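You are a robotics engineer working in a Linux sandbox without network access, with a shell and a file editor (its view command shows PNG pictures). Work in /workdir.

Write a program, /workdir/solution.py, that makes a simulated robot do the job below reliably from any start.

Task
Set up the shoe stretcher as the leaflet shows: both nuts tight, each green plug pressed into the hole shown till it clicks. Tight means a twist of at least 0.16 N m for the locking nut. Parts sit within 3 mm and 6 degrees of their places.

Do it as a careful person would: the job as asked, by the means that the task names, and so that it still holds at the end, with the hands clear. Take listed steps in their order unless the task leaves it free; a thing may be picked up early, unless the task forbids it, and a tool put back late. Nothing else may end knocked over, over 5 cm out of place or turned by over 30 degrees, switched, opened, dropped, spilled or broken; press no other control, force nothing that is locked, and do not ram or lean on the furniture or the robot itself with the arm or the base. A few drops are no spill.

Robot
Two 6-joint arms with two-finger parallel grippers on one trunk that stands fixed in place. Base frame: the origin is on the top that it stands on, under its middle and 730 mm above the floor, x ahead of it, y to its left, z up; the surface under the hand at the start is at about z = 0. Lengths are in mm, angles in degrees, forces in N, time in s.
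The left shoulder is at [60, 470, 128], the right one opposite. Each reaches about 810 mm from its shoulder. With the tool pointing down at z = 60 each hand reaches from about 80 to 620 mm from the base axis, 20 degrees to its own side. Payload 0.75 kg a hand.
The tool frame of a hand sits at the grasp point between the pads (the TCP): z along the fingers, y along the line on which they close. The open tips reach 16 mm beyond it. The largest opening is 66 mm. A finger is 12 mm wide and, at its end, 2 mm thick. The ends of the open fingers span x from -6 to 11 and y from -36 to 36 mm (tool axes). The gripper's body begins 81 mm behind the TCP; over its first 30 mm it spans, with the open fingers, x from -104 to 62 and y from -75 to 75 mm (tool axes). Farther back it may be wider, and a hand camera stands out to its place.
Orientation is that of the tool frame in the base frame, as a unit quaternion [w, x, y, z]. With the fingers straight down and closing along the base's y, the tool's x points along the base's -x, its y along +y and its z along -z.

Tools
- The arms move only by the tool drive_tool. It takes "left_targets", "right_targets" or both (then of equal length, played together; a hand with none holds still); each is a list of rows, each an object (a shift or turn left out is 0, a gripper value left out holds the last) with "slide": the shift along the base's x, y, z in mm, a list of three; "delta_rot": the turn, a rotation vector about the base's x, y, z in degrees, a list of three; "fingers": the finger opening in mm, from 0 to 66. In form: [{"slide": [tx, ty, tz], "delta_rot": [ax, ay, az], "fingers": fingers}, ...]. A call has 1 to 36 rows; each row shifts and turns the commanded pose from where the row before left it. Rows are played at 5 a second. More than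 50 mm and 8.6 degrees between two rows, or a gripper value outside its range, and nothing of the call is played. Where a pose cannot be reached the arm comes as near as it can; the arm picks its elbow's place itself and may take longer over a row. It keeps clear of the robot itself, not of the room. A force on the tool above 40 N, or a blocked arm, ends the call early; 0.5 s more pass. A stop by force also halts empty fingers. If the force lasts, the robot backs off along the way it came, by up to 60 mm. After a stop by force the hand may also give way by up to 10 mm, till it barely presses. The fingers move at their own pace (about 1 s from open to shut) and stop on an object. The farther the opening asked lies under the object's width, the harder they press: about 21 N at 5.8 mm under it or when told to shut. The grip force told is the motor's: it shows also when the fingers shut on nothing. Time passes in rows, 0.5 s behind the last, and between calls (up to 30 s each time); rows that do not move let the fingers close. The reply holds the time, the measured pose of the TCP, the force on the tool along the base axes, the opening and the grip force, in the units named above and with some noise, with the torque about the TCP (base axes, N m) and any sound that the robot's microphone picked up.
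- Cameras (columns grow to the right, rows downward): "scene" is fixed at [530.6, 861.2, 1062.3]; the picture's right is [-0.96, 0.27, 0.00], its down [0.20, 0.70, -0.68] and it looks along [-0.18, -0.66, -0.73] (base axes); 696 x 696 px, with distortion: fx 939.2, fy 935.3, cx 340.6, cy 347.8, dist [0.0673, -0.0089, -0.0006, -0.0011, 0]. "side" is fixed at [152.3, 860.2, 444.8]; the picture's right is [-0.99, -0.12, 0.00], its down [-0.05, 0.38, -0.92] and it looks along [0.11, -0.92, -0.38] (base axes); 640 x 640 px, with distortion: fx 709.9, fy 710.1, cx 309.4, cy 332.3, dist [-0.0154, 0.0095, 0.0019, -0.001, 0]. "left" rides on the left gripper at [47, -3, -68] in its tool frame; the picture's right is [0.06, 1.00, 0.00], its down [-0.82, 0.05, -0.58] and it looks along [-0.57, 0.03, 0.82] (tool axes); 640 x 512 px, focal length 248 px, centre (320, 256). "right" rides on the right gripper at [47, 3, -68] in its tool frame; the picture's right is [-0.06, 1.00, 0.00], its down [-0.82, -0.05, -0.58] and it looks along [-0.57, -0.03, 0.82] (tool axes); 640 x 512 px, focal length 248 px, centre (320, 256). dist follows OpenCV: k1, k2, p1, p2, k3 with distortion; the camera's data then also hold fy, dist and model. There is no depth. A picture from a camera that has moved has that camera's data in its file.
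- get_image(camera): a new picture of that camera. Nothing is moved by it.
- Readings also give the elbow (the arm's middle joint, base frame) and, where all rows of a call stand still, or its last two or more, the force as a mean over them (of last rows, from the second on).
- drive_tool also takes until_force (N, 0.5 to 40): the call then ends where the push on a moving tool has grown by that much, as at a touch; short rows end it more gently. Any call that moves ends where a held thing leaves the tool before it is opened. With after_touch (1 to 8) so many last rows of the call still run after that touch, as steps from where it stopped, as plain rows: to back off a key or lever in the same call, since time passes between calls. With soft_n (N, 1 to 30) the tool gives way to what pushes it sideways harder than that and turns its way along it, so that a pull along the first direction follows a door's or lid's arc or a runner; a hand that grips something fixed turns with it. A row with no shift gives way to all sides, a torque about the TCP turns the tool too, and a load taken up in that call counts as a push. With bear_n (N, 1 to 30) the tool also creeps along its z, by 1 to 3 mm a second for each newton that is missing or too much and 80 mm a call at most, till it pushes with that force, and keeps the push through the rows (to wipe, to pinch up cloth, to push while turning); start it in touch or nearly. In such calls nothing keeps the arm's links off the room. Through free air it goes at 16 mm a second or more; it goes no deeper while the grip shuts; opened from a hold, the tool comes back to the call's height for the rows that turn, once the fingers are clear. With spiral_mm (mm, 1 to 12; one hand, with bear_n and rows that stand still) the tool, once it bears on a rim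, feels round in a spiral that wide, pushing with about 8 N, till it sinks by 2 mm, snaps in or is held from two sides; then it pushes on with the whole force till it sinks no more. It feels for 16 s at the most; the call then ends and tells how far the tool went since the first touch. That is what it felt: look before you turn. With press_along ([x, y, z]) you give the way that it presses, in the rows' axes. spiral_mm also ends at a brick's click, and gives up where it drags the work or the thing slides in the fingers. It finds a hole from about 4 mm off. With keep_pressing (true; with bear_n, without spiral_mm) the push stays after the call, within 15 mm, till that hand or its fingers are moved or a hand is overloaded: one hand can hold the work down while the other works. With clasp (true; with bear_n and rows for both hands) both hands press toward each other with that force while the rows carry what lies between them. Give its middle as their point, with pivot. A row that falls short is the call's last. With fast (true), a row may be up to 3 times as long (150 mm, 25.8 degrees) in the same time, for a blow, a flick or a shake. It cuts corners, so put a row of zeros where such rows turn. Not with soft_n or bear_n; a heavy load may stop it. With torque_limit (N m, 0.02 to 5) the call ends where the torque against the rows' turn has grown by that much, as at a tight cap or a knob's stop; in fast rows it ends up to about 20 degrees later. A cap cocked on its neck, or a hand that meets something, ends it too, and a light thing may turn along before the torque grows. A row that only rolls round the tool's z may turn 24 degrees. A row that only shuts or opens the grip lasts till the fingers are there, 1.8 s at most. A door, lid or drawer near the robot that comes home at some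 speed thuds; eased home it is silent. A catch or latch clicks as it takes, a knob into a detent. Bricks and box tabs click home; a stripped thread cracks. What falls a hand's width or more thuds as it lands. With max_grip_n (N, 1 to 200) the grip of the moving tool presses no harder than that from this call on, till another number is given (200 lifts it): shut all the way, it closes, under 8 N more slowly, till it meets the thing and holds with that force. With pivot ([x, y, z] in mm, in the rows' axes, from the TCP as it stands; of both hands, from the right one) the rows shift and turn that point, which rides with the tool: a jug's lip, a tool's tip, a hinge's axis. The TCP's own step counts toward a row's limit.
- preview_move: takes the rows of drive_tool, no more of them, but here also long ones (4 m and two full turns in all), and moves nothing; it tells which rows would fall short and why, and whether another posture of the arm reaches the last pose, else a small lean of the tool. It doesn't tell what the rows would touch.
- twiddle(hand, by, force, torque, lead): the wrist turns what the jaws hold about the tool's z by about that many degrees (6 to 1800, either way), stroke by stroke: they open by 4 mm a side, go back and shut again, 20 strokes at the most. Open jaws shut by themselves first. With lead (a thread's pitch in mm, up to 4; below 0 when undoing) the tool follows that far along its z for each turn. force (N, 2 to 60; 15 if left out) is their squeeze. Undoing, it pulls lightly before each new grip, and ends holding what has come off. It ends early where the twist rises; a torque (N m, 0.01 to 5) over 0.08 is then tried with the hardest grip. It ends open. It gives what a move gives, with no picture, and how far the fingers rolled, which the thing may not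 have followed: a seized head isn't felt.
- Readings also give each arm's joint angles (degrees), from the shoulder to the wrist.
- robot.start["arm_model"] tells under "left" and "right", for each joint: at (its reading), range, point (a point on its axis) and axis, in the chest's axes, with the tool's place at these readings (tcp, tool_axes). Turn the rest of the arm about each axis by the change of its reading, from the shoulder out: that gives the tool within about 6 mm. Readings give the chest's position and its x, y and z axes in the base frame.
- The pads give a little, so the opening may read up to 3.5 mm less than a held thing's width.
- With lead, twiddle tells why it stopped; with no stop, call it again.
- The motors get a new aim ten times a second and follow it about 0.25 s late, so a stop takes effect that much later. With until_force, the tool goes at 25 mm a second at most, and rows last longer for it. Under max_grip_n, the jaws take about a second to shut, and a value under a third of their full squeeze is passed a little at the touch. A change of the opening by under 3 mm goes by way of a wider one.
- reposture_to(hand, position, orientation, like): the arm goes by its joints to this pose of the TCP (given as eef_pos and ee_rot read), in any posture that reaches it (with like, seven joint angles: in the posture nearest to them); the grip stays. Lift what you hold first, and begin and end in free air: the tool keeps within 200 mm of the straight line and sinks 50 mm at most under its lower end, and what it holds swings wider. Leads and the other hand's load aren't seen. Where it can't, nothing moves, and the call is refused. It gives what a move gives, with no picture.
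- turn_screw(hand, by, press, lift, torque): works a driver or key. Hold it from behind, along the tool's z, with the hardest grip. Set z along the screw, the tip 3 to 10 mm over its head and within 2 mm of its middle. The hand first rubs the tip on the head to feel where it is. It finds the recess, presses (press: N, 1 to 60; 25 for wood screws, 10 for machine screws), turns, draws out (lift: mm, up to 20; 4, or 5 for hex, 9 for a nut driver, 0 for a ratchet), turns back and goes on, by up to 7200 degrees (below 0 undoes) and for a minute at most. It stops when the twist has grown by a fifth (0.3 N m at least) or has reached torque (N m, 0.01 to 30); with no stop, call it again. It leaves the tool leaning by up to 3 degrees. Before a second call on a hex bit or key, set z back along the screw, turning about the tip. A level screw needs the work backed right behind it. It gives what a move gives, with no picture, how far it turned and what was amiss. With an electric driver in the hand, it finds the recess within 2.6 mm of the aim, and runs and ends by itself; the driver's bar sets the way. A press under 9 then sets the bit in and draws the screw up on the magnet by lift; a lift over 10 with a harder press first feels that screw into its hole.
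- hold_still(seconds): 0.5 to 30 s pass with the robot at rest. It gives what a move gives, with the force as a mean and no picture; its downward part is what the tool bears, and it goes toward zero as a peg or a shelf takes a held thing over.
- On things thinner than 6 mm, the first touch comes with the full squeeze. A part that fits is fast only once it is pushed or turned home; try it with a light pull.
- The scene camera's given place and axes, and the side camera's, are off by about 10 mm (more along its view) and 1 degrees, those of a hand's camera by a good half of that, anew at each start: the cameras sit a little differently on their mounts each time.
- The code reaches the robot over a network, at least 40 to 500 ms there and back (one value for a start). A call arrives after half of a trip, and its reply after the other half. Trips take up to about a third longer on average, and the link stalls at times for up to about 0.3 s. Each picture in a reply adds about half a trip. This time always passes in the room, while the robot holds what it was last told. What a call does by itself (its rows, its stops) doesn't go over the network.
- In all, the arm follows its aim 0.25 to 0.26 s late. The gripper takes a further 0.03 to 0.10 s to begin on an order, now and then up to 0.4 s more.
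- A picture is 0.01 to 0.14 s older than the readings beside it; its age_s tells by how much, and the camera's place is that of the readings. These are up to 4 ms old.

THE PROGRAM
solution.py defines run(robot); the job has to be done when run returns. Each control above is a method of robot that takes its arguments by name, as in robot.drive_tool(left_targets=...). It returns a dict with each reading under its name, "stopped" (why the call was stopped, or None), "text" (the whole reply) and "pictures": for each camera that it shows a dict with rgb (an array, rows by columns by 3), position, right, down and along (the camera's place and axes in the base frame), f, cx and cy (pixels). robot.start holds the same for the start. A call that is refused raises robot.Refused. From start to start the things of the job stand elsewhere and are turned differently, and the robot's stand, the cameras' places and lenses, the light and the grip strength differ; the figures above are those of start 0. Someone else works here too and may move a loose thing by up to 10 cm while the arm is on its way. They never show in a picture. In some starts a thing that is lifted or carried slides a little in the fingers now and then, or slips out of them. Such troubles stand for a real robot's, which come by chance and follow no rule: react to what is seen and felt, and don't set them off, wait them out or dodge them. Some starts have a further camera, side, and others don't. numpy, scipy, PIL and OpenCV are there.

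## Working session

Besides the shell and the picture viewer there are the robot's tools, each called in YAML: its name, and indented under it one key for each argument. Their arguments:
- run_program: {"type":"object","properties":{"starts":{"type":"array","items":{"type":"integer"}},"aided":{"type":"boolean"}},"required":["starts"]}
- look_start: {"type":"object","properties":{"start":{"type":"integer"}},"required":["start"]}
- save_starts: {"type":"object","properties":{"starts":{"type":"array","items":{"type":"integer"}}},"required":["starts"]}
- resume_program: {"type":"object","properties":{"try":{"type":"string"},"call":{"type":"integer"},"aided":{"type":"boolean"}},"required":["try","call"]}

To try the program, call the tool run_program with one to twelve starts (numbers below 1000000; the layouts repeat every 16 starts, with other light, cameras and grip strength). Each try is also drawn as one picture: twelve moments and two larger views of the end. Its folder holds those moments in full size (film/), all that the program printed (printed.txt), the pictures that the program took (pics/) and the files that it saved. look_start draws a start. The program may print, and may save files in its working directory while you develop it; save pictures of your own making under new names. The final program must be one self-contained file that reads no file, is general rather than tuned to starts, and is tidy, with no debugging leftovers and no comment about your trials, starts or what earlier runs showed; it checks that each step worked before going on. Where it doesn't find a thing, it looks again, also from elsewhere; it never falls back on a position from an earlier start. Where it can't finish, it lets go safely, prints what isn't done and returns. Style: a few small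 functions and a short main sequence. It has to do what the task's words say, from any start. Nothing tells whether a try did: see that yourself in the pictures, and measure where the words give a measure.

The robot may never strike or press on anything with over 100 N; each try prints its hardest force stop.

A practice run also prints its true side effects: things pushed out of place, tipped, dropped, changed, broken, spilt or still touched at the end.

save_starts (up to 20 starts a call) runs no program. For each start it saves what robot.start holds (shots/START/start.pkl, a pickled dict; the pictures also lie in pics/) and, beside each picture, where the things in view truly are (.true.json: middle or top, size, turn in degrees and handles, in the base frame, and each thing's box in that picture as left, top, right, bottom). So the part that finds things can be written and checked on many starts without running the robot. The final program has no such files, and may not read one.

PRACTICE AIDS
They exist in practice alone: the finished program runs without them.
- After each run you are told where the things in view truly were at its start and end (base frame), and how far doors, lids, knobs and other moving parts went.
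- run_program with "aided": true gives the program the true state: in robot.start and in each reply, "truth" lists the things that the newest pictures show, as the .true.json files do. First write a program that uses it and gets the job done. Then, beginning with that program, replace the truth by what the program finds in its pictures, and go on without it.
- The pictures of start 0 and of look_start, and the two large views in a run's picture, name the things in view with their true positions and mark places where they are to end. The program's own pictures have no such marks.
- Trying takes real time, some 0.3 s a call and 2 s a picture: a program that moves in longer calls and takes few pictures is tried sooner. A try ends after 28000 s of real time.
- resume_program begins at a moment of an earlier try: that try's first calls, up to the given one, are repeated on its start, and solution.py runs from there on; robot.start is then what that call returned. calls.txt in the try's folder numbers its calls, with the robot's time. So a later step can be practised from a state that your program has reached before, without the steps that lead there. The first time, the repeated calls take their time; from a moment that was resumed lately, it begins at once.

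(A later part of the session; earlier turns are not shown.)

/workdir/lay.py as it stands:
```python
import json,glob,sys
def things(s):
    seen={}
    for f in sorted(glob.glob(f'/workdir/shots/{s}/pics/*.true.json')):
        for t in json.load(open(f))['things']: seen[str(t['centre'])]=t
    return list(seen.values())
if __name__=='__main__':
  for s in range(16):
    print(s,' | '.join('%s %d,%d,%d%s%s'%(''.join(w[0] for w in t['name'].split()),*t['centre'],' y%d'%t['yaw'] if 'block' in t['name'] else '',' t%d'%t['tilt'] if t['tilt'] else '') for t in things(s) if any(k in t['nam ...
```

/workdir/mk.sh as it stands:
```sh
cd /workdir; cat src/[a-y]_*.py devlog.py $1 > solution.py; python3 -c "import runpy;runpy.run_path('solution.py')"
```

```bash
cd /workdir
wc -l runs/016_start*/log.txt; head -130 runs/016_start26/log.txt | cut -c1-190
```

```text
  1643 runs/016_start18/log.txt
   175 runs/016_start26/log.txt
  1818 total
      look#1 left sup 0.77 n 396 [-0.9  0.3 -4.3  0.  -0.4 -0.2] moving 0.13
      look#4 right sup 0.83 n 378 [-1.7 -3.8 -1.8  0.5 -0.3  0.4] moving 0.26
      look#6 right sup 0.83 n 345 [-0.8 -2.3  1.5  0.3 -0.5  0. ] moving 0.34
      look#8 left sup 0.87 n 353 [-0.  -0.1  1.8 -0.2 -0.2 -0.1] moving 0.49
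  survey 0 [('dark heel block', 61.0, -355.0, 32.0, 0.95), ('long dark toe block', -107.0, -180.0, 38.0, 1.0), ('short dark toe block', 39.0, -267.0, 38.0, 1.02), ('pale heel block', 62.0, 3
  move t77 pale heel block left [  2.6   0.5   2.2 -20. ] [ 62. 356.  32.] -> [95. 72. 40.] tilt 2
    #15 pale heel block sup 0.82 at [ 56.3 354.7  14.8] t2 d [-2.8 -0.8  2.7 -0.7  0.6 -1.6] | true [ 2.6  0.1 -2.3] t0 y-90
    #16 pale heel block sup 0.72 at [ 56.1 354.4  14.6] t2 d [-0.2 -0.2 -0.2 -0.6 -0.2 -0.3] | true [ 2.8  0.2 -2.2] t0 y-90
    at [-0.6  0.2  0.1  0.2  0.2  0. ]
    shut [ 0.  -0.2 -0.7  0.   0.1 -0.2] open 51.1 grip 26.8 F [ 0.1 -0.2  6.3]
    #17 held sup 0.75 d [ 0.5 -0.4 -0.1 -1.  -0.2 -0.8] off [-2.   0.  73.6  0.8 -0.3  0.9] | true [ 2.7  0.2 -2.3] t2 y-89
    #18 held sup 0.75 d [ 0.   0.2  0.  -0.1  0.   0.1] off [ 0.8 -0.2 62.8  0.2 -0.2 -0.4] | true [ 2.9  0.3 -2.5] t2 y-90
      lower [ 0.8 -0.2 62.8  0.2 -0.2 -0.4] F -2.4
      lower [ 0.6 -1.9 65.6 -0.3 -0.1 -0.1] F -1.2
      lower [ 0.1  1.6 64.9  0.6 -0.1 -0. ] F -0.8
      lower [ 0.3 -1.3 61.7  0.3 -0.   0.1] F 0.6
      lower [ 1.3 -1.1 58.1  0.7 -0.1  0.2] F 3.4
      lower [ 0.8 -1.  53.2  1.   0.3  0.5] F -3.2
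      lower [ 1.3  0.5 52.3  1.5  0.   0.1] F 2.4
      lower [ 1.  -0.9 50.   1.3  0.  -0.1] F -0.1
      lower [ 1.  -0.4 43.2  1.9  0.6 -0.3] F 1.2
      lower [ 0.2  0.3 41.4  2.1  0.8  0. ] F 4.5
      lower [-0.2  0.8 41.4  2.2  0.9  0.1] F 0.6
      lower [ 0.6 -0.7 41.1  2.   0.9  0. ] F 4.3
      lower [-0.2  0.1 41.1  2.4  1.3  0.1] F 2.9
      lower [ 0.7  0.1 39.9  2.5  1.   0. ] F 10.3
      lower [-0.2  0.4 39.9  2.2  1.4 -0.1] F 5.9
      lower [-0.3  0.3 39.9  2.2  1.4 -0.1] F 12.0
      lower [ 0.7  0.1 37.9  2.5  1.5 -0.3] F 8.7
      lower [-1.3 -0.3 32.   3.2  1.6 -0.1] F 7.0
    peck (0, 0) gap 32.0 open 50.7 grip 26.5 F [-8.2 10.4  7. ]
    down [-0.5  0.6 -2.4  3.4  1.5 -0.4] open 51.0 grip 27.7 F [ 3.6 -3.7  5.7]
    #19 pale heel block sup 0.76 at [94.7 72.1 41.2] t0 d [-0.3  0.1  1.2 -0.2 -0.3 -0.7] | true [ 0.  -0.2 -0.8] t0 y-90
GOAL pale heel block True t178
  move t101 dark heel block right [ 0.  0.  0. -0.] [  61. -355.   32.] -> [ 95. -72.  40.] tilt 1
    #20 dark heel block sup 0.91 at [  58.6 -354.4   13.9] t1 d [ 0.2  0.4  1.  -0.1  0.3  0.3] | true [ 0.7 -0.5 -1.5] t0 y-90
    #21 dark heel block sup 0.87 at [  58.1 -354.6   14.1] t1 d [-0.5 -0.2  0.3 -0.5 -0.  -0.4] | true [ 1.1 -0.4 -1.7] t0 y-90
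    at [ 0.1 -0.8 -0.9 -0.1 -0.2 -0.4]
    shut [-0.  -0.7 -1.2 -0.1 -0.2 -0.4] open 50.8 grip 26.8 F [1.6 0.6 6.2]
      look#22 right sup 0.76 n 132 [ 0.5 -0.7  0.8  0.1 -0.1 -0. ] moving 0.32
    #22 held sup 0.81 d [ 0.1 -0.2 -0.   0.2  0.3 -0.1] off [-1.8 -0.7 75.1 -0.3  0.4  0.2] | true [ 1.3 -0.4 -2.8] t1 y-90
      look#23 right sup 0.83 n 116 [ 0.4 -0.1 -0.   0.1 -0.  -0. ] moving 0.35
    #23 held sup 0.84 d [-0.  -0.  -0.   0.1 -0.  -0. ] off [-0.1  0.4 58.8 -0.   0.1  0.3] | true [ 0.7 -0.4 -2.5] t1 y-90
      lower [-0.1  0.3 58.8 -0.   0.1  0.3] F 1.3
      lower [-0.4 -0.4 55.6 -0.2  0.2  0.3] F 2.3
      lower [-0.6 -0.3 50.7 -0.4  0.6  0.3] F -0.5
      lower [ 1.4 -0.1 49.9 -0.2  0.3 -0.3] F 0.9
      lower [ 1.3  0.9 47.  -0.2  0.6  0.1] F 1.0
      lower [ 1.  -0.2 43.3 -0.7  0.9  0.4] F 2.2
      lower [ 0.4  0.7 40.9 -0.4  1.   0.2] F 1.6
      lower [-1.2 -0.3 36.9 -1.   1.9 -0. ] F -0.6
      lower [-0.6  0.6 35.7 -1.1  1.7  0.3] F 3.0
      lower [-0.6  0.3 32.  -1.8  1.5  0.1] F 0.0
    peck (0, 0) gap 32.0 open 50.8 grip 27.3 F [-9.9 -7.   0. ]
    down [-0.3 -0.2  3.8 -1.7  1.4 -0.1] open 50.8 grip 27.0 F [-4.5 -2.5  8.2]
    #24 dark heel block sup 0.80 at [ 94.  -71.2  42.2] t2 d [-1.   0.8  2.2  0.6  1.8 -0.1] | true [ 0.   0.4 -1.8] t0 y-90
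GOAL dark heel block True t237
      look#25 right sup 0.93 n 356 [-0.1 -0.1 -0.7  0.1  0.1 -0.1] moving 0.48
      look#27 right sup 0.79 n 327 [ 0.2 -0.9  0.2  0.2  0.2 -0.1] moving 0.53
    #27 locking nut sup 0.81 at [ 138.5 -216.9   12.7] t0 d [ 2.2  3.4 -0.7] | true [ 0.5  2.9 -0.2] t0 y56
  move t261 locking nut right [ 0.2  0.1  0.1 -0. ] [ 139. -217.   22.] -> [ 95. -72.  87.] tilt 0
    #28 locking nut sup 0.70 at [ 139.2 -216.6   13.9] t1 d [0.5 0.1 1.2] | true [-0.1  2.7 -1.4] t0 y56
    #29 locking nut sup 0.11 at [ 138.5 -214.7   14.1] t1 d [-0.7  1.9  0.1] | true [-13.4  52.8  -1.6] t0 y38
  TROUBLE the locking nut is not where it was
      look#31 right sup 0.93 n 325 [-0.5  1.3  0.1 -0.  -0.1  0.1] moving 0.61
  survey 0 [('locking nut', -40.0, 356.0, 21.0, 0.63), ('locking nut', 126.0, -161.0, 16.0, 0.72)]
      look#32 right sup 0.77 n 272 [ 0.8 -1.5  0.8 -0.1  0.  -0.2] moving 0.66
      look#34 right sup 0.97 n 241 [ 1.   0.4 -1.4  0.1  0.2 -0.3] moving 0.30
    #34 locking nut sup 0.83 at [ 125.9 -164.2   13.2] t0 d [ 0.4 -3.4  7.4] | true [-0.9  2.2 -0.7] t0 y38
  move t312 locking nut right [ 0.2  0.1  0.1 -0. ] [ 126. -164.   23.] -> [ 95. -72.  87.] tilt 0
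    #35 locking nut sup 0.80 at [ 125.4 -163.7   13.7] t1 d [-0.6  0.3  0.6] | true [-0.3  1.9 -1.2] t0 y38
    #36 locking nut sup 0.70 at [ 125.4 -164.2   13.8] t1 d [ 0.1 -0.6  0. ] | true [-0.4  2.4 -1.3] t0 y38
    at [ 1.2  0.7 -0.8  0.5 -0.1 -0. ]
    shut [ 1.4  0.7 -0.3  0.4 -0.2 -0.1] open 28.7 grip 27.5 F [3.4 2.3 0.1]
    #37 held sup 0.73 d [ 0.3  0.3 -0.7 -0.8  1.9  0.1] off [-1.3  1.3 28.9 -0.2  1.9 -0.1] | true [ 1.1  0.6 -2.4] t2 y-7
    #38 held sup 0.70 d [ 0.1  0.1 -0.1 -0.3  0.1 -0. ] off [-0.5  0.5 13.7  0.6  0.2  0. ] | true [ 1.4  0.6 -2.2] t1 y-6
      lower [-0.5  0.5 13.7  0.6  0.2  0. ] F 0.9
      lower [ 1.  -0.6 15.6  0.2 -0.1  0. ] F 0.4
      lower [-1.   0.7 13.3  0.4  0.4  0. ] F 3.6
      lower [ 0.4  0.7  9.3  0.1  0.3 -0.5] F 3.1
      lower [-0.2  0.7  6.7 -0.2  0.6  0.2] F 0.2
      lower [-0.6  0.3  3.6 -0.8  0.7 -0.1] F -0.4
      lower [-0.5  0.3  3.6 -1.1  0.6  0.1] F 1.0
      lower [-0.4  0.3  3.4 -1.4  0.4 -0. ] F 5.3
      lower [-0.4  0.4  3.4 -1.3  0.4 -0.1] F 9.8
      lower [-0.2  0.4  3.3 -1.3  0.2 -0.3] F 11.2
      lower [-0.2  0.5  3.3 -1.4  0.2 -0. ] F 13.2
    peck (0, 0) gap 3.3 open 28.7 grip 27.0 F [-2.3 -0.4 13.2]
    #39 locking nut sup 0.69 at [ 94.5 -71.9  91.4] t1 d [-0.5 -0.   4.4] | true [ 0.5  0.  -2.9] t0 y-4
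  tighten right lean 0 [  43.   37.   60.   -4.   86. -160.]
      look#40 right sup 0.91 n 422 [-2.2 -0.1  0.2  0.  -0.1  0. ] moving 1.08
    stroke 0 [ 0.2  0.  -3.9 -0.2  0.4 -0. ]
      spun [-2.   0.  -3.9] lag 0.7 twist 0.09 open 25.1 grip 7.2 F [-10.3  -9.1  -0.5]
      spun [-0.8  1.  -3.6] lag 0.7 twist 0.04 open 25.2 grip 7.7 F [4.4 4.3 7.4]
      look#41 right sup 0.91 n 346 [ 0.  -0.3  0.2  0.1 -0.1 -0. ] moving 0.70
    #41 locking nut sup 0.68 at [ 95.2 -71.8  89. ] t0 d [ 0.7  0.2 -2.4] | true [-0.2 -0.2 -1.5] t0 y39
    stroke 1 [-0.4 -0.3 -0.  -0.4 -0.1 -0.1]
      spun [-1.9 -0.1 -1.1] lag 0.4 twist 0.04 open 27.5 grip 7.3 F [-9.9 -8.6 -0.1]
      spun [-1.2  0.5 -2.1] lag 0.6 twist 0.05 open 27.5 grip 6.8 F [-0.8  0.3  0.8]
      look#42 right sup 0.89 n 362 [ 0.3 -0.1  0.1  0.1 -0.  -0. ] moving 0.82
    #42 locking nut sup 0.73 at [ 95.4 -71.9  87.9] t0 d [ 0.3 -0.1 -1. ] | true [ 0.6 -0.1 -1.4] t0 y85
    stroke 2 [ 1.4  1.3  1.3  0.5 -0.5  0.2]
      spun [-2.4 -0.8  1.5] lag 0.5 twist 0.03 open 27.6 grip 7.5 F [-9.5 -7.9 -2.6]
      spun [-0.3  1.2  1.5] lag 0.5 twist 0.01 open 27.6 grip 7.3 F [ 5.3  5.7 -0.1]
      look#43 right sup 0.91 n 372 [-0.3  0.1 -0.  -0.   0.   0. ] moving 0.72
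    #43 locking nut sup 0.74 at [ 95.6 -71.6  87.5] t0 d [ 0.1  0.3 -0.4] | true [ 0.4 -0.3 -3. ] t0 y130
    stroke 3 [-0.8 -0.1 -2.1  0.1 -0.6  0.1]
      spun [-2.9 -0.8 -2.3] lag 0.5 twist 0.04 open 27.4 grip 6.8 F [-0.4 -1.  -0.5]
      spun [-0.7  1.3 -1.8] lag 0.7 twist 0.08 open 27.4 grip 7.0 F [5.2 3.8 0.1]
      look#44 right sup 0.93 n 368 [-0.1 -0.2 -0.1 -0.  -0.  -0.1] moving 1.03
    #44 locking nut sup 0.71 at [ 95.6 -71.5  86.5] t0 d [ 0.   0.1 -1. ] | true [-0.6 -0.4 -3. ] t0 y176
    stroke 4 [ 1.3  0.1  0.3 -0.2 -0.9 -0.1]
      spun [-2.7 -0.9  0.1] lag 0.4 twist 0.08 open 27.2 grip 7.5 F [-5.6 -6.3 -0.6]
      spun [-0.7  0.9 -0.1] lag 0.8 twist 0.08 open 27.2 grip 7.1 F [6.1 5.6 0. ]
      look#45 right sup 0.92 n 375 [ 0.   0.1  0.2  0.  -0.   0. ] moving 0.79
    #45 locking nut sup 0.72 at [ 95.8 -71.6  85.6] t1 d [ 0.1 -0.1 -0.9] | true [-0.8 -0.3 -3.1] t0 y-140
    stroke 5 [ 0.4  0.3 -0.2 -0.1 -0.4  0.3]
      spun [-2.7 -0.9 -1. ] lag 0.2 twist 0.06 open 27.4 grip 7.5 F [-9.  -7.   1.3]
      spun [-0.5  1.2 -1.4] lag 0.6 twist 0.04 open 27.2 grip 6.9 F [-1.2  0.7  3.1]
      look#46 right sup 0.90 n 364 [ 0.  -0.1  0.2  0.   0.   0. ] moving 0.77
    #46 locking nut sup 0.71 at [ 95.9 -71.7  84.2] t0 d [ 0.1 -0.1 -1.3] | true [ 0.1 -0.3 -2.7] t0 y-95
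    stroke 6 [-0.2  0.5  0.6  0.2 -0.3  0.1]
      spun [-1.2  0.3 -1.3] lag 0.2 twist 0.06 open 27.5 grip 7.8 F [-10.1  -8.2   0.4]
      spun [ 1.8  5.1 -2.5] lag 1.1 twist 0.14 open 26.9 grip 6.6 F [ 3.9  4.7 -0.7]
      look#47 right sup 0.90 n 366 [ 0.1 -0.1 -0.3  0.   0.  -0. ] moving 0.79
    #47 locking nut sup 0.71 at [ 95.9 -71.7  83.3] t0 d [ 0. -0. -1.] | true [-0.9  0.7 -2.8] t0 y-15
    stroke 7 [-0.5 -0.3 -0.1 -0.3  0.3  0.3]
   [321 drive_tool t512] right joints allow a turn about the tool's z of: [180.0, -160.0] | stops so far: 1, the hardest at 53 N | stopped in row 9 (right hand): the force on the tool passed
      spun [ -0.5 -19.8   0.6] lag 2.4 twist 0.39 open 14.9 grip 3.2 F [-25.8 -24.7   1.3]
      spun [-20.3  -5.5   1.6] lag 4.5 twist 0.14 open 0.0 grip 16.3 F [-8.1  1.3  7.8]
```

```bash
cd /workdir && grep -n "GOAL\|TROUBLE\|  move\|drive_tool\|peck\|pressed\|plug at" runs/016_start18/log.txt | cut -c1-150 | awk 'NR<=75'
```

```text
4:  move t78 pale heel block left [  0.6   0.1   0.5 -10. ] [ 61. 356.  33.] -> [95. 72. 40.] tilt 1
27:    peck (0, 0) gap 30.1 open 51.1 grip 20.6 F [ 1.  -3.8 11.6]
30:GOAL pale heel block True t166
31:  move t103 dark heel block right [ 0.3  0.   0.2 -5. ] [  62. -355.   32.] -> [ 95. -72.  40.] tilt 2
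51:    peck (0, 0) gap 31.4 open 51.1 grip 21.3 F [-2.9  1.8  5.4]
54:  move t243 dark heel block right [ 0.3  0.   0.2 -5. ] [ 96. -72.  62.] -> [ 95. -72.  40.] tilt 2
77:    peck (0, 0) gap 28.5 open 51.1 grip 21.0 F [0.8 0.9 6.6]
80:  move t301 dark heel block right [ 0.3  0.   0.3 -5. ] [ 96. -72.  62.] -> [ 95. -72.  40.] tilt 2
101:    peck (0, 0) gap 26.9 open 50.7 grip 21.2 F [1.8 2.8 4.8]
104:  move t362 dark heel block right [ 0.3  0.   0.2 -5. ] [ 96. -72.  62.] -> [ 95. -72.  40.] tilt 2
125:    peck (0, 0) gap 32.1 open 50.9 grip 20.8 F [-4.   0.8  6.6]
128:  move t436 dark heel block right [ 0.3  0.   0.3 -5. ] [ 96. -72.  62.] -> [ 95. -72.  40.] tilt 2
149:    peck (0, 0) gap 29.8 open 50.8 grip 20.2 F [-10.9  -6.7   0.6]
152:  move t502 dark heel block right [ 0.3  0.   0.3 -5. ] [ 97. -72.  62.] -> [ 95. -72.  40.] tilt 2
173:    peck (0, 0) gap 28.5 open 50.9 grip 20.9 F [-9.  -8.7 -2.4]
177:  move t559 dark heel block right [ 0.3  0.   0.3 -5. ] [ 96. -72.  62.] -> [ 95. -72.  40.] tilt 2
199:    peck (0, 0) gap 32.2 open 51.1 grip 20.6 F [-4.3  0.5  6.4]
202:  move t627 dark heel block right [ 0.3  0.   0.3 -5. ] [ 96. -72.  62.] -> [ 95. -72.  40.] tilt 2
223:    peck (0, 0) gap 29.4 open 50.9 grip 21.2 F [-11.   -9.3  -0.4]
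226:  move t694 dark heel block right [ 0.3  0.   0.3 -5. ] [ 96. -72.  62.] -> [ 95. -72.  40.] tilt 2
245:    peck (0, 0) gap 38.8 open 51.2 grip 20.6 F [ 2.6  4.7 12.6]
263:    peck (0, 0) gap 32.1 open 51.0 grip 21.0 F [-16.  -12.3   2.5]
266:  move t789 dark heel block right [ 0.3  0.   0.3 -5. ] [ 96. -72.  62.] -> [ 95. -72.  40.] tilt 2
291:    peck (0, 0) gap 33.2 open 50.9 grip 20.9 F [-3.1 -1.9 18.7]
294:  move t873 dark heel block right [ 0.3  0.   0.3 -5. ] [ 96. -72.  62.] -> [ 95. -72.  40.] tilt 2
318:    peck (0, 0) gap 31.5 open 50.9 grip 21.0 F [-6.7 -4.5  2.4]
322:  move t943 dark heel block right [ 0.4  0.   0.3 -5. ] [ 96. -72.  62.] -> [ 95. -72.  40.] tilt 2
343:    peck (0, 0) gap 31.0 open 50.8 grip 21.3 F [-2.  3.  3.]
346:GOAL dark heel block False t1013
349:  move t1038 locking nut right [ 0.7  0.3  0.4 -7.5] [-209. -187.   10.] -> [ 95. -72.  87.] tilt 0
366:    peck (0, 0) gap 2.4 open 28.6 grip 21.5 F [-5.2 -6.6  3.8]
376:   [926 drive_tool t1136] right joints allow a turn about the tool's z of: [200.0, -140.0] | stopped in row 9 (right hand): the held thing left th
412:   [1003 drive_tool t1275] right joints allow a turn about the tool's z of: [20.0, -330.0] | stopped in row 9 (right hand): the held thing left th
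417:   [1012 drive_tool t1292] right joints allow a turn about the tool's z of: [180.0, -170.0] | stopped in row 9 (right hand): the held thing left t
418:   [1013 drive_tool t1293] right joints allow a turn about the tool's z of: [180.0, -170.0] | stops so far: 1, the hardest at 40 N | stopped in ro
425:  TROUBLE the locking nut is not where it was
426:GOAL locking nut False t1301
430:  move t1334 locking nut left [ 1.   0.3  0.7 -7.5] [-141.  229.   22.] -> [95. 72. 87.] tilt 0
453:    peck (0, 0) gap 2.6 open 28.9 grip 20.9 F [-4.3  1.6  9.5]
493:   [1161 drive_tool t1546] left joints allow a turn about the tool's z of: [180.0, -170.0] | stops so far: 1, the hardest at 40 N | stopped in row
498:  TROUBLE the locking nut is not where it was
499:GOAL locking nut False t1555
500:  move t1555 long pale toe block left [ 0.1  0.   0.  -0. ] [ 30. 188.  37.] -> [10. 63. 40.] tilt 0
502:  TROUBLE the long pale toe block is not where it was
505:  move t1574 long pale toe block left [ 0.1  0.1  0.  -0. ] [ 22. 198.  41.] -> [10. 63. 40.] tilt 2
521:    peck (0, 0) gap 3.1 open 36.4 grip 21.0 F [ 1.7 -1.6  2.1]
524:GOAL long pale toe block True t1622
525:  move t1622 short pale toe block left [ 0.6  0.   0.6 -0. ] [ 40. 267.  37.] -> [10. 81. 40.] tilt 0
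528:  TROUBLE the short pale toe block is not where it was
531:  move t1640 short pale toe block left [ 0.6  0.   0.6 -0. ] [ 26. 278.  39.] -> [10. 81. 40.] tilt 0
547:    peck (0, 0) gap 2.3 open 36.2 grip 21.1 F [-0.8  0.   1.5]
550:GOAL short pale toe block True t1685
551:  move t1312 long dark toe block right [ 0.  0.  0. -0.] [  30. -189.   37.] -> [ 10. -63.  40.] tilt 0
570:    peck (0, 0) gap 1.6 open 36.1 grip 20.7 F [-0.6 -3.5  2.5]
573:GOAL long dark toe block True t1742
574:  move t1742 short dark toe block right [ 0.6  0.   0.6 -0. ] [  40. -268.   37.] -> [ 10. -81.  40.] tilt 0
576:  TROUBLE the short dark toe block is not where it was
578:  move t1760 short dark toe block right [ 0.6  0.   0.6 -0. ] [  52. -258.   39.] -> [ 10. -81.  40.] tilt 1
595:    peck (0, 0) gap 3.4 open 36.2 grip 21.2 F [ 0.3 -0.2  2.4]
598:GOAL short dark toe block True t1809
606:  move t1832 plug right [ 0.7  0.1  0.6 -7.5] [ -56. -345.   26.] -> [-34. -97.  73.] tilt 0
633:    peck (0, 0) gap 4.0 open 18.6 grip 21.1 F [-1.3 -4.5  5.1]
641:  move t1927 plug right [ 3.1  0.1  3.  -7.5] [-103. -342.   26.] -> [-33. -97.  72.] tilt 0
651:   [1443 drive_tool t1957] right joints allow a turn about the tool's z of: [160.0, -180.0] | heard: snap | stops so far: 1, the hardest at 40 N
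657:    peck (0, 0) gap 20.0 open 18.6 grip 20.8 F [-2.1  3.7 17.7]
664:    peck (0, 0) gap 16.3 open 18.7 grip 21.3 F [-7.3  5.3 23. ]
670:    peck (1, 0) gap 20.0 open 18.7 grip 20.9 F [-5.   2.1 21.8]
677:    peck (-1, 0) gap 17.5 open 18.7 grip 21.0 F [ 0.1 -2.  26.1]
683:    peck (0, 1) gap 16.5 open 16.3 grip 21.1 F [ 2.  -2.6 23.1]
686:   [1485 drive_tool t1999] right joints allow a turn about the tool's z of: [160.0, -180.0] | stops so far: 2, the hardest at 42 N | stopped in ro
687:  TROUBLE the plug does not go in
703:    peck (0, 0) gap 5.4 open 16.6 grip 20.7 F [-9.2 -3.3 21.1]
716:    peck (0, 0) gap 5.4 open 16.5 grip 20.9 F [-7.2 -2.3 14.7]
729:    peck (1, 0) gap 5.4 open 16.3 grip 20.8 F [-8.2 -3.2 14.8]
742:    peck (-1, 0) gap 5.3 open 16.3 grip 21.2 F [-6.1 -1.7 13.8]
```

```bash
cd /workdir && grep -n "final\|tighten\|spun" runs/016_start18/log.txt runs/016_start26/log.txt| cut -d: -f2- | cut -c1-130 | tail -62 | head -45; ls runs/016_start18/pics | wc -l; ls runs/016_start18/pics | sed -n '9,14p'; du -sh runs; df -h . | tail -1
```

```text
368:  tighten right lean 0 [  46.   44.   47.   -0.   89. -160.]
371:      spun [-0.6 -0.6  8.2] lag 0.4 twist -0.01 open 29.6 grip 5.5 F [2.9 4.7 1. ]
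372:      spun [0.8 0.4 3. ] lag 0.5 twist 0.03 open 29.4 grip 6.0 F [-1.6 -2.5 -7. ]
377:      spun [-1.  -3.4 -3.2] lag -0.0 twist 0.01 open 27.4 grip 5.7 F [ 6.5  6.2 -1.7]
378:      spun [ 0.   4.3 -2.3] lag 1.0 twist 0.10 open 28.1 grip 7.0 F [  6.    6.2 -11.9]
382:      spun [-1.3 -1.   6.7] lag -14.7 twist 0.01 open 28.4 grip 4.4 F [-1.7 -1.6  0.9]
383:      spun [ 0.6  1.5 12.8] lag -14.6 twist 0.06 open 28.3 grip 4.4 F [-8.  -8.2 -7.7]
387:      spun [-0.9 -0.6 -1.2] lag -14.9 twist 0.03 open 27.3 grip 5.8 F [ 3.9  3.2 -0.4]
388:      spun [1.1 1.9 5. ] lag -14.6 twist 0.02 open 27.6 grip 5.7 F [ 0.2  0.3 -5.8]
391:      spun [-0.9 -0.8 -1.2] lag -15.1 twist 0.04 open 27.9 grip 5.6 F [-5.3 -5.6 -3.1]
392:      spun [0.8 1.1 3.2] lag -14.5 twist 0.01 open 27.5 grip 5.7 F [ 4.9  4.8 -0.5]
396:      spun [-0.4 -0.4  1.1] lag -14.8 twist -0.00 open 27.4 grip 5.6 F [ 1.9  1.6 -0.3]
397:      spun [1.1 1.5 7.4] lag -14.5 twist 0.08 open 27.5 grip 5.5 F [ 1.   1.  -2.4]
401:      spun [ 0.2 -0.1 -3.2] lag -14.7 twist 0.05 open 27.3 grip 5.0 F [14.3 13.3 -0.7]
402:      spun [0.8 0.7 7. ] lag -14.2 twist 0.02 open 27.7 grip 5.3 F [-7.4 -7.3 -7.3]
406:      spun [-0.7 -0.3 -2.8] lag -14.8 twist 0.05 open 27.2 grip 5.5 F [ 0.5  0.9 -0.9]
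407:      spun [0.6 0.9 5. ] lag -14.4 twist 0.03 open 27.2 grip 5.1 F [-1.7 -2.7 -3.9]
411:      spun [-1.8 -1.3 -3. ] lag -15.1 twist 0.01 open 27.6 grip 4.7 F [ 4.9  5.9 -0.4]
413:      spun [-12.6  16.6   1.8] lag 0.4 twist 0.03 open 0.0 grip 0.0 F [ 7.3 15.2  3.3]
419:      spun [9.5 9.3 1.2] lag -0.0 twist -0.03 open 6.0 grip 2.4 F [-5.9 -6.5 -4.7]
420:      spun [10.1 11.   4.8] lag 0.2 twist -0.01 open 0.0 grip 3.6 F [-4.4 -4.7 -0.8]
455:  tighten left lean -2 [ 48.  48.  39.  -4.  92. 160.]
458:      spun [ 1.4 -1.4 -3.9] lag 0.5 twist 0.05 open 25.3 grip 5.6 F [ 6.9 -9.2  8.4]
459:      spun [-1.   0.6 -3.9] lag 0.9 twist 0.03 open 25.4 grip 6.2 F [-9.7  9.3 -0.8]
463:      spun [-0.7  0.   2.9] lag 0.5 twist 0.04 open 28.1 grip 5.7 F [-3.6  1.8  2.2]
464:      spun [ 0.3 -0.1 -0.2] lag 0.9 twist 0.04 open 27.8 grip 3.5 F [-7.2  8.1 -0.3]
468:      spun [-0.6  0.4  2.8] lag 0.7 twist 0.05 open 27.5 grip 5.7 F [-10.2   8.9  -7.5]
469:      spun [-0.4  0.4  1.5] lag 0.5 twist 0.11 open 27.5 grip 5.3 F [ 6.3 -7.4 -1.8]
473:      spun [ 0.6 -0.4 -3.5] lag 0.7 twist 0.07 open 27.6 grip 5.6 F [-1.   1.5 -0.6]
474:      spun [ 0.3  0.2 -3.9] lag 0.7 twist 0.03 open 27.6 grip 6.0 F [ 4.9 -5.5  4.7]
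478:      spun [-0.8  0.8  2.2] lag 0.7 twist 0.03 open 27.6 grip 5.7 F [ 4.4 -5.5  5.7]
479:      spun [-0.7  0.5  1. ] lag 0.7 twist 0.06 open 27.5 grip 5.3 F [ 3.8 -3.   4.9]
483:      spun [-0.2  0.2 -0.6] lag 0.6 twist 0.06 open 27.8 grip 5.8 F [-7.4  8.4 -0.2]
484:      spun [ 0.1  0.5 -4.1] lag 0.6 twist 0.05 open 27.6 grip 5.7 F [-3.9  4.4 -0.1]
488:      spun [-0.7  1.   1.5] lag 0.6 twist 0.02 open 27.8 grip 5.1 F [-4.6  4.5  0.9]
489:      spun [1.6 0.2 0.1] lag 1.8 twist 0.28 open 29.1 grip 8.5 F [-1.8  2.9 -1.1]
494:      spun [-8.6  7.4  3. ] lag 0.4 twist -0.01 open 7.5 grip 12.6 F [-8.4  8.7  3.6]
495:      spun [-3.5 -4.6 27.9] lag -0.0 twist 0.01 open 0.0 grip 16.4 F [-4.   3.1 -0.1]
90:  tighten right lean 0 [  43.   37.   60.   -4.   86. -160.]
93:      spun [-2.   0.  -3.9] lag 0.7 twist 0.09 open 25.1 grip 7.2 F [-10.3  -9.1  -0.5]
94:      spun [-0.8  1.  -3.6] lag 0.7 twist 0.04 open 25.2 grip 7.7 F [4.4 4.3 7.4]
98:      spun [-1.9 -0.1 -1.1] lag 0.4 twist 0.04 open 27.5 grip 7.3 F [-9.9 -8.6 -0.1]
99:      spun [-1.2  0.5 -2.1] lag 0.6 twist 0.05 open 27.5 grip 6.8 F [-0.8  0.3  0.8]
103:      spun [-2.4 -0.8  1.5] lag 0.5 twist 0.03 open 27.6 grip 7.5 F [-9.5 -7.9 -2.6]
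104:      spun [-0.3  1.2  1.5] lag 0.5 twist 0.01 open 27.6 grip 7.3 F [ 5.3  5.7 -0.1]
1042
008_left.json
008_left.png
010_left.json
010_left.png
013_left.json
013_left.png
1.6G	runs
/dev/vda        252G  3.4G   78G   5% /
```

```bash
cd /workdir && ls && wc -l src/*.py devlog.py && cat mk.sh
```

```text
ba.py
devlib.py
devlog.py
dv.py
exp.py
geo.py
lay.py
mk.sh
mock.py
mock0.py
mont.py
pics
plot.py
runs
shots
solution.py
src
start0
t1.py
t10.py
t11.py
t12.py
t13.py
t14.py
t15.py
t16.py
t17.py
t18.py
t19.py
t2.py
t20.py
t21.py
t22.py
t23.py
t24.py
t25.py
t26.py
t27.py
t28.py
t29.py
t3.py
t30.py
t31.py
t4.py
t5.py
t6.py
t7.py
t8.py
t9.py
tmp
   77 src/a_geom.py
  217 src/b_fit.py
  103 src/c_shapes.py
   33 src/d_kin.py
  224 src/e_arm.py
  161 src/f_find.py
  139 src/g_plan.py
  329 src/h_work.py
   33 src/i_main.py
   45 devlog.py
 1361 total
cd /workdir; cat src/[a-y]_*.py devlog.py $1 > solution.py; python3 -c "import runpy;runpy.run_path('solution.py')"
```

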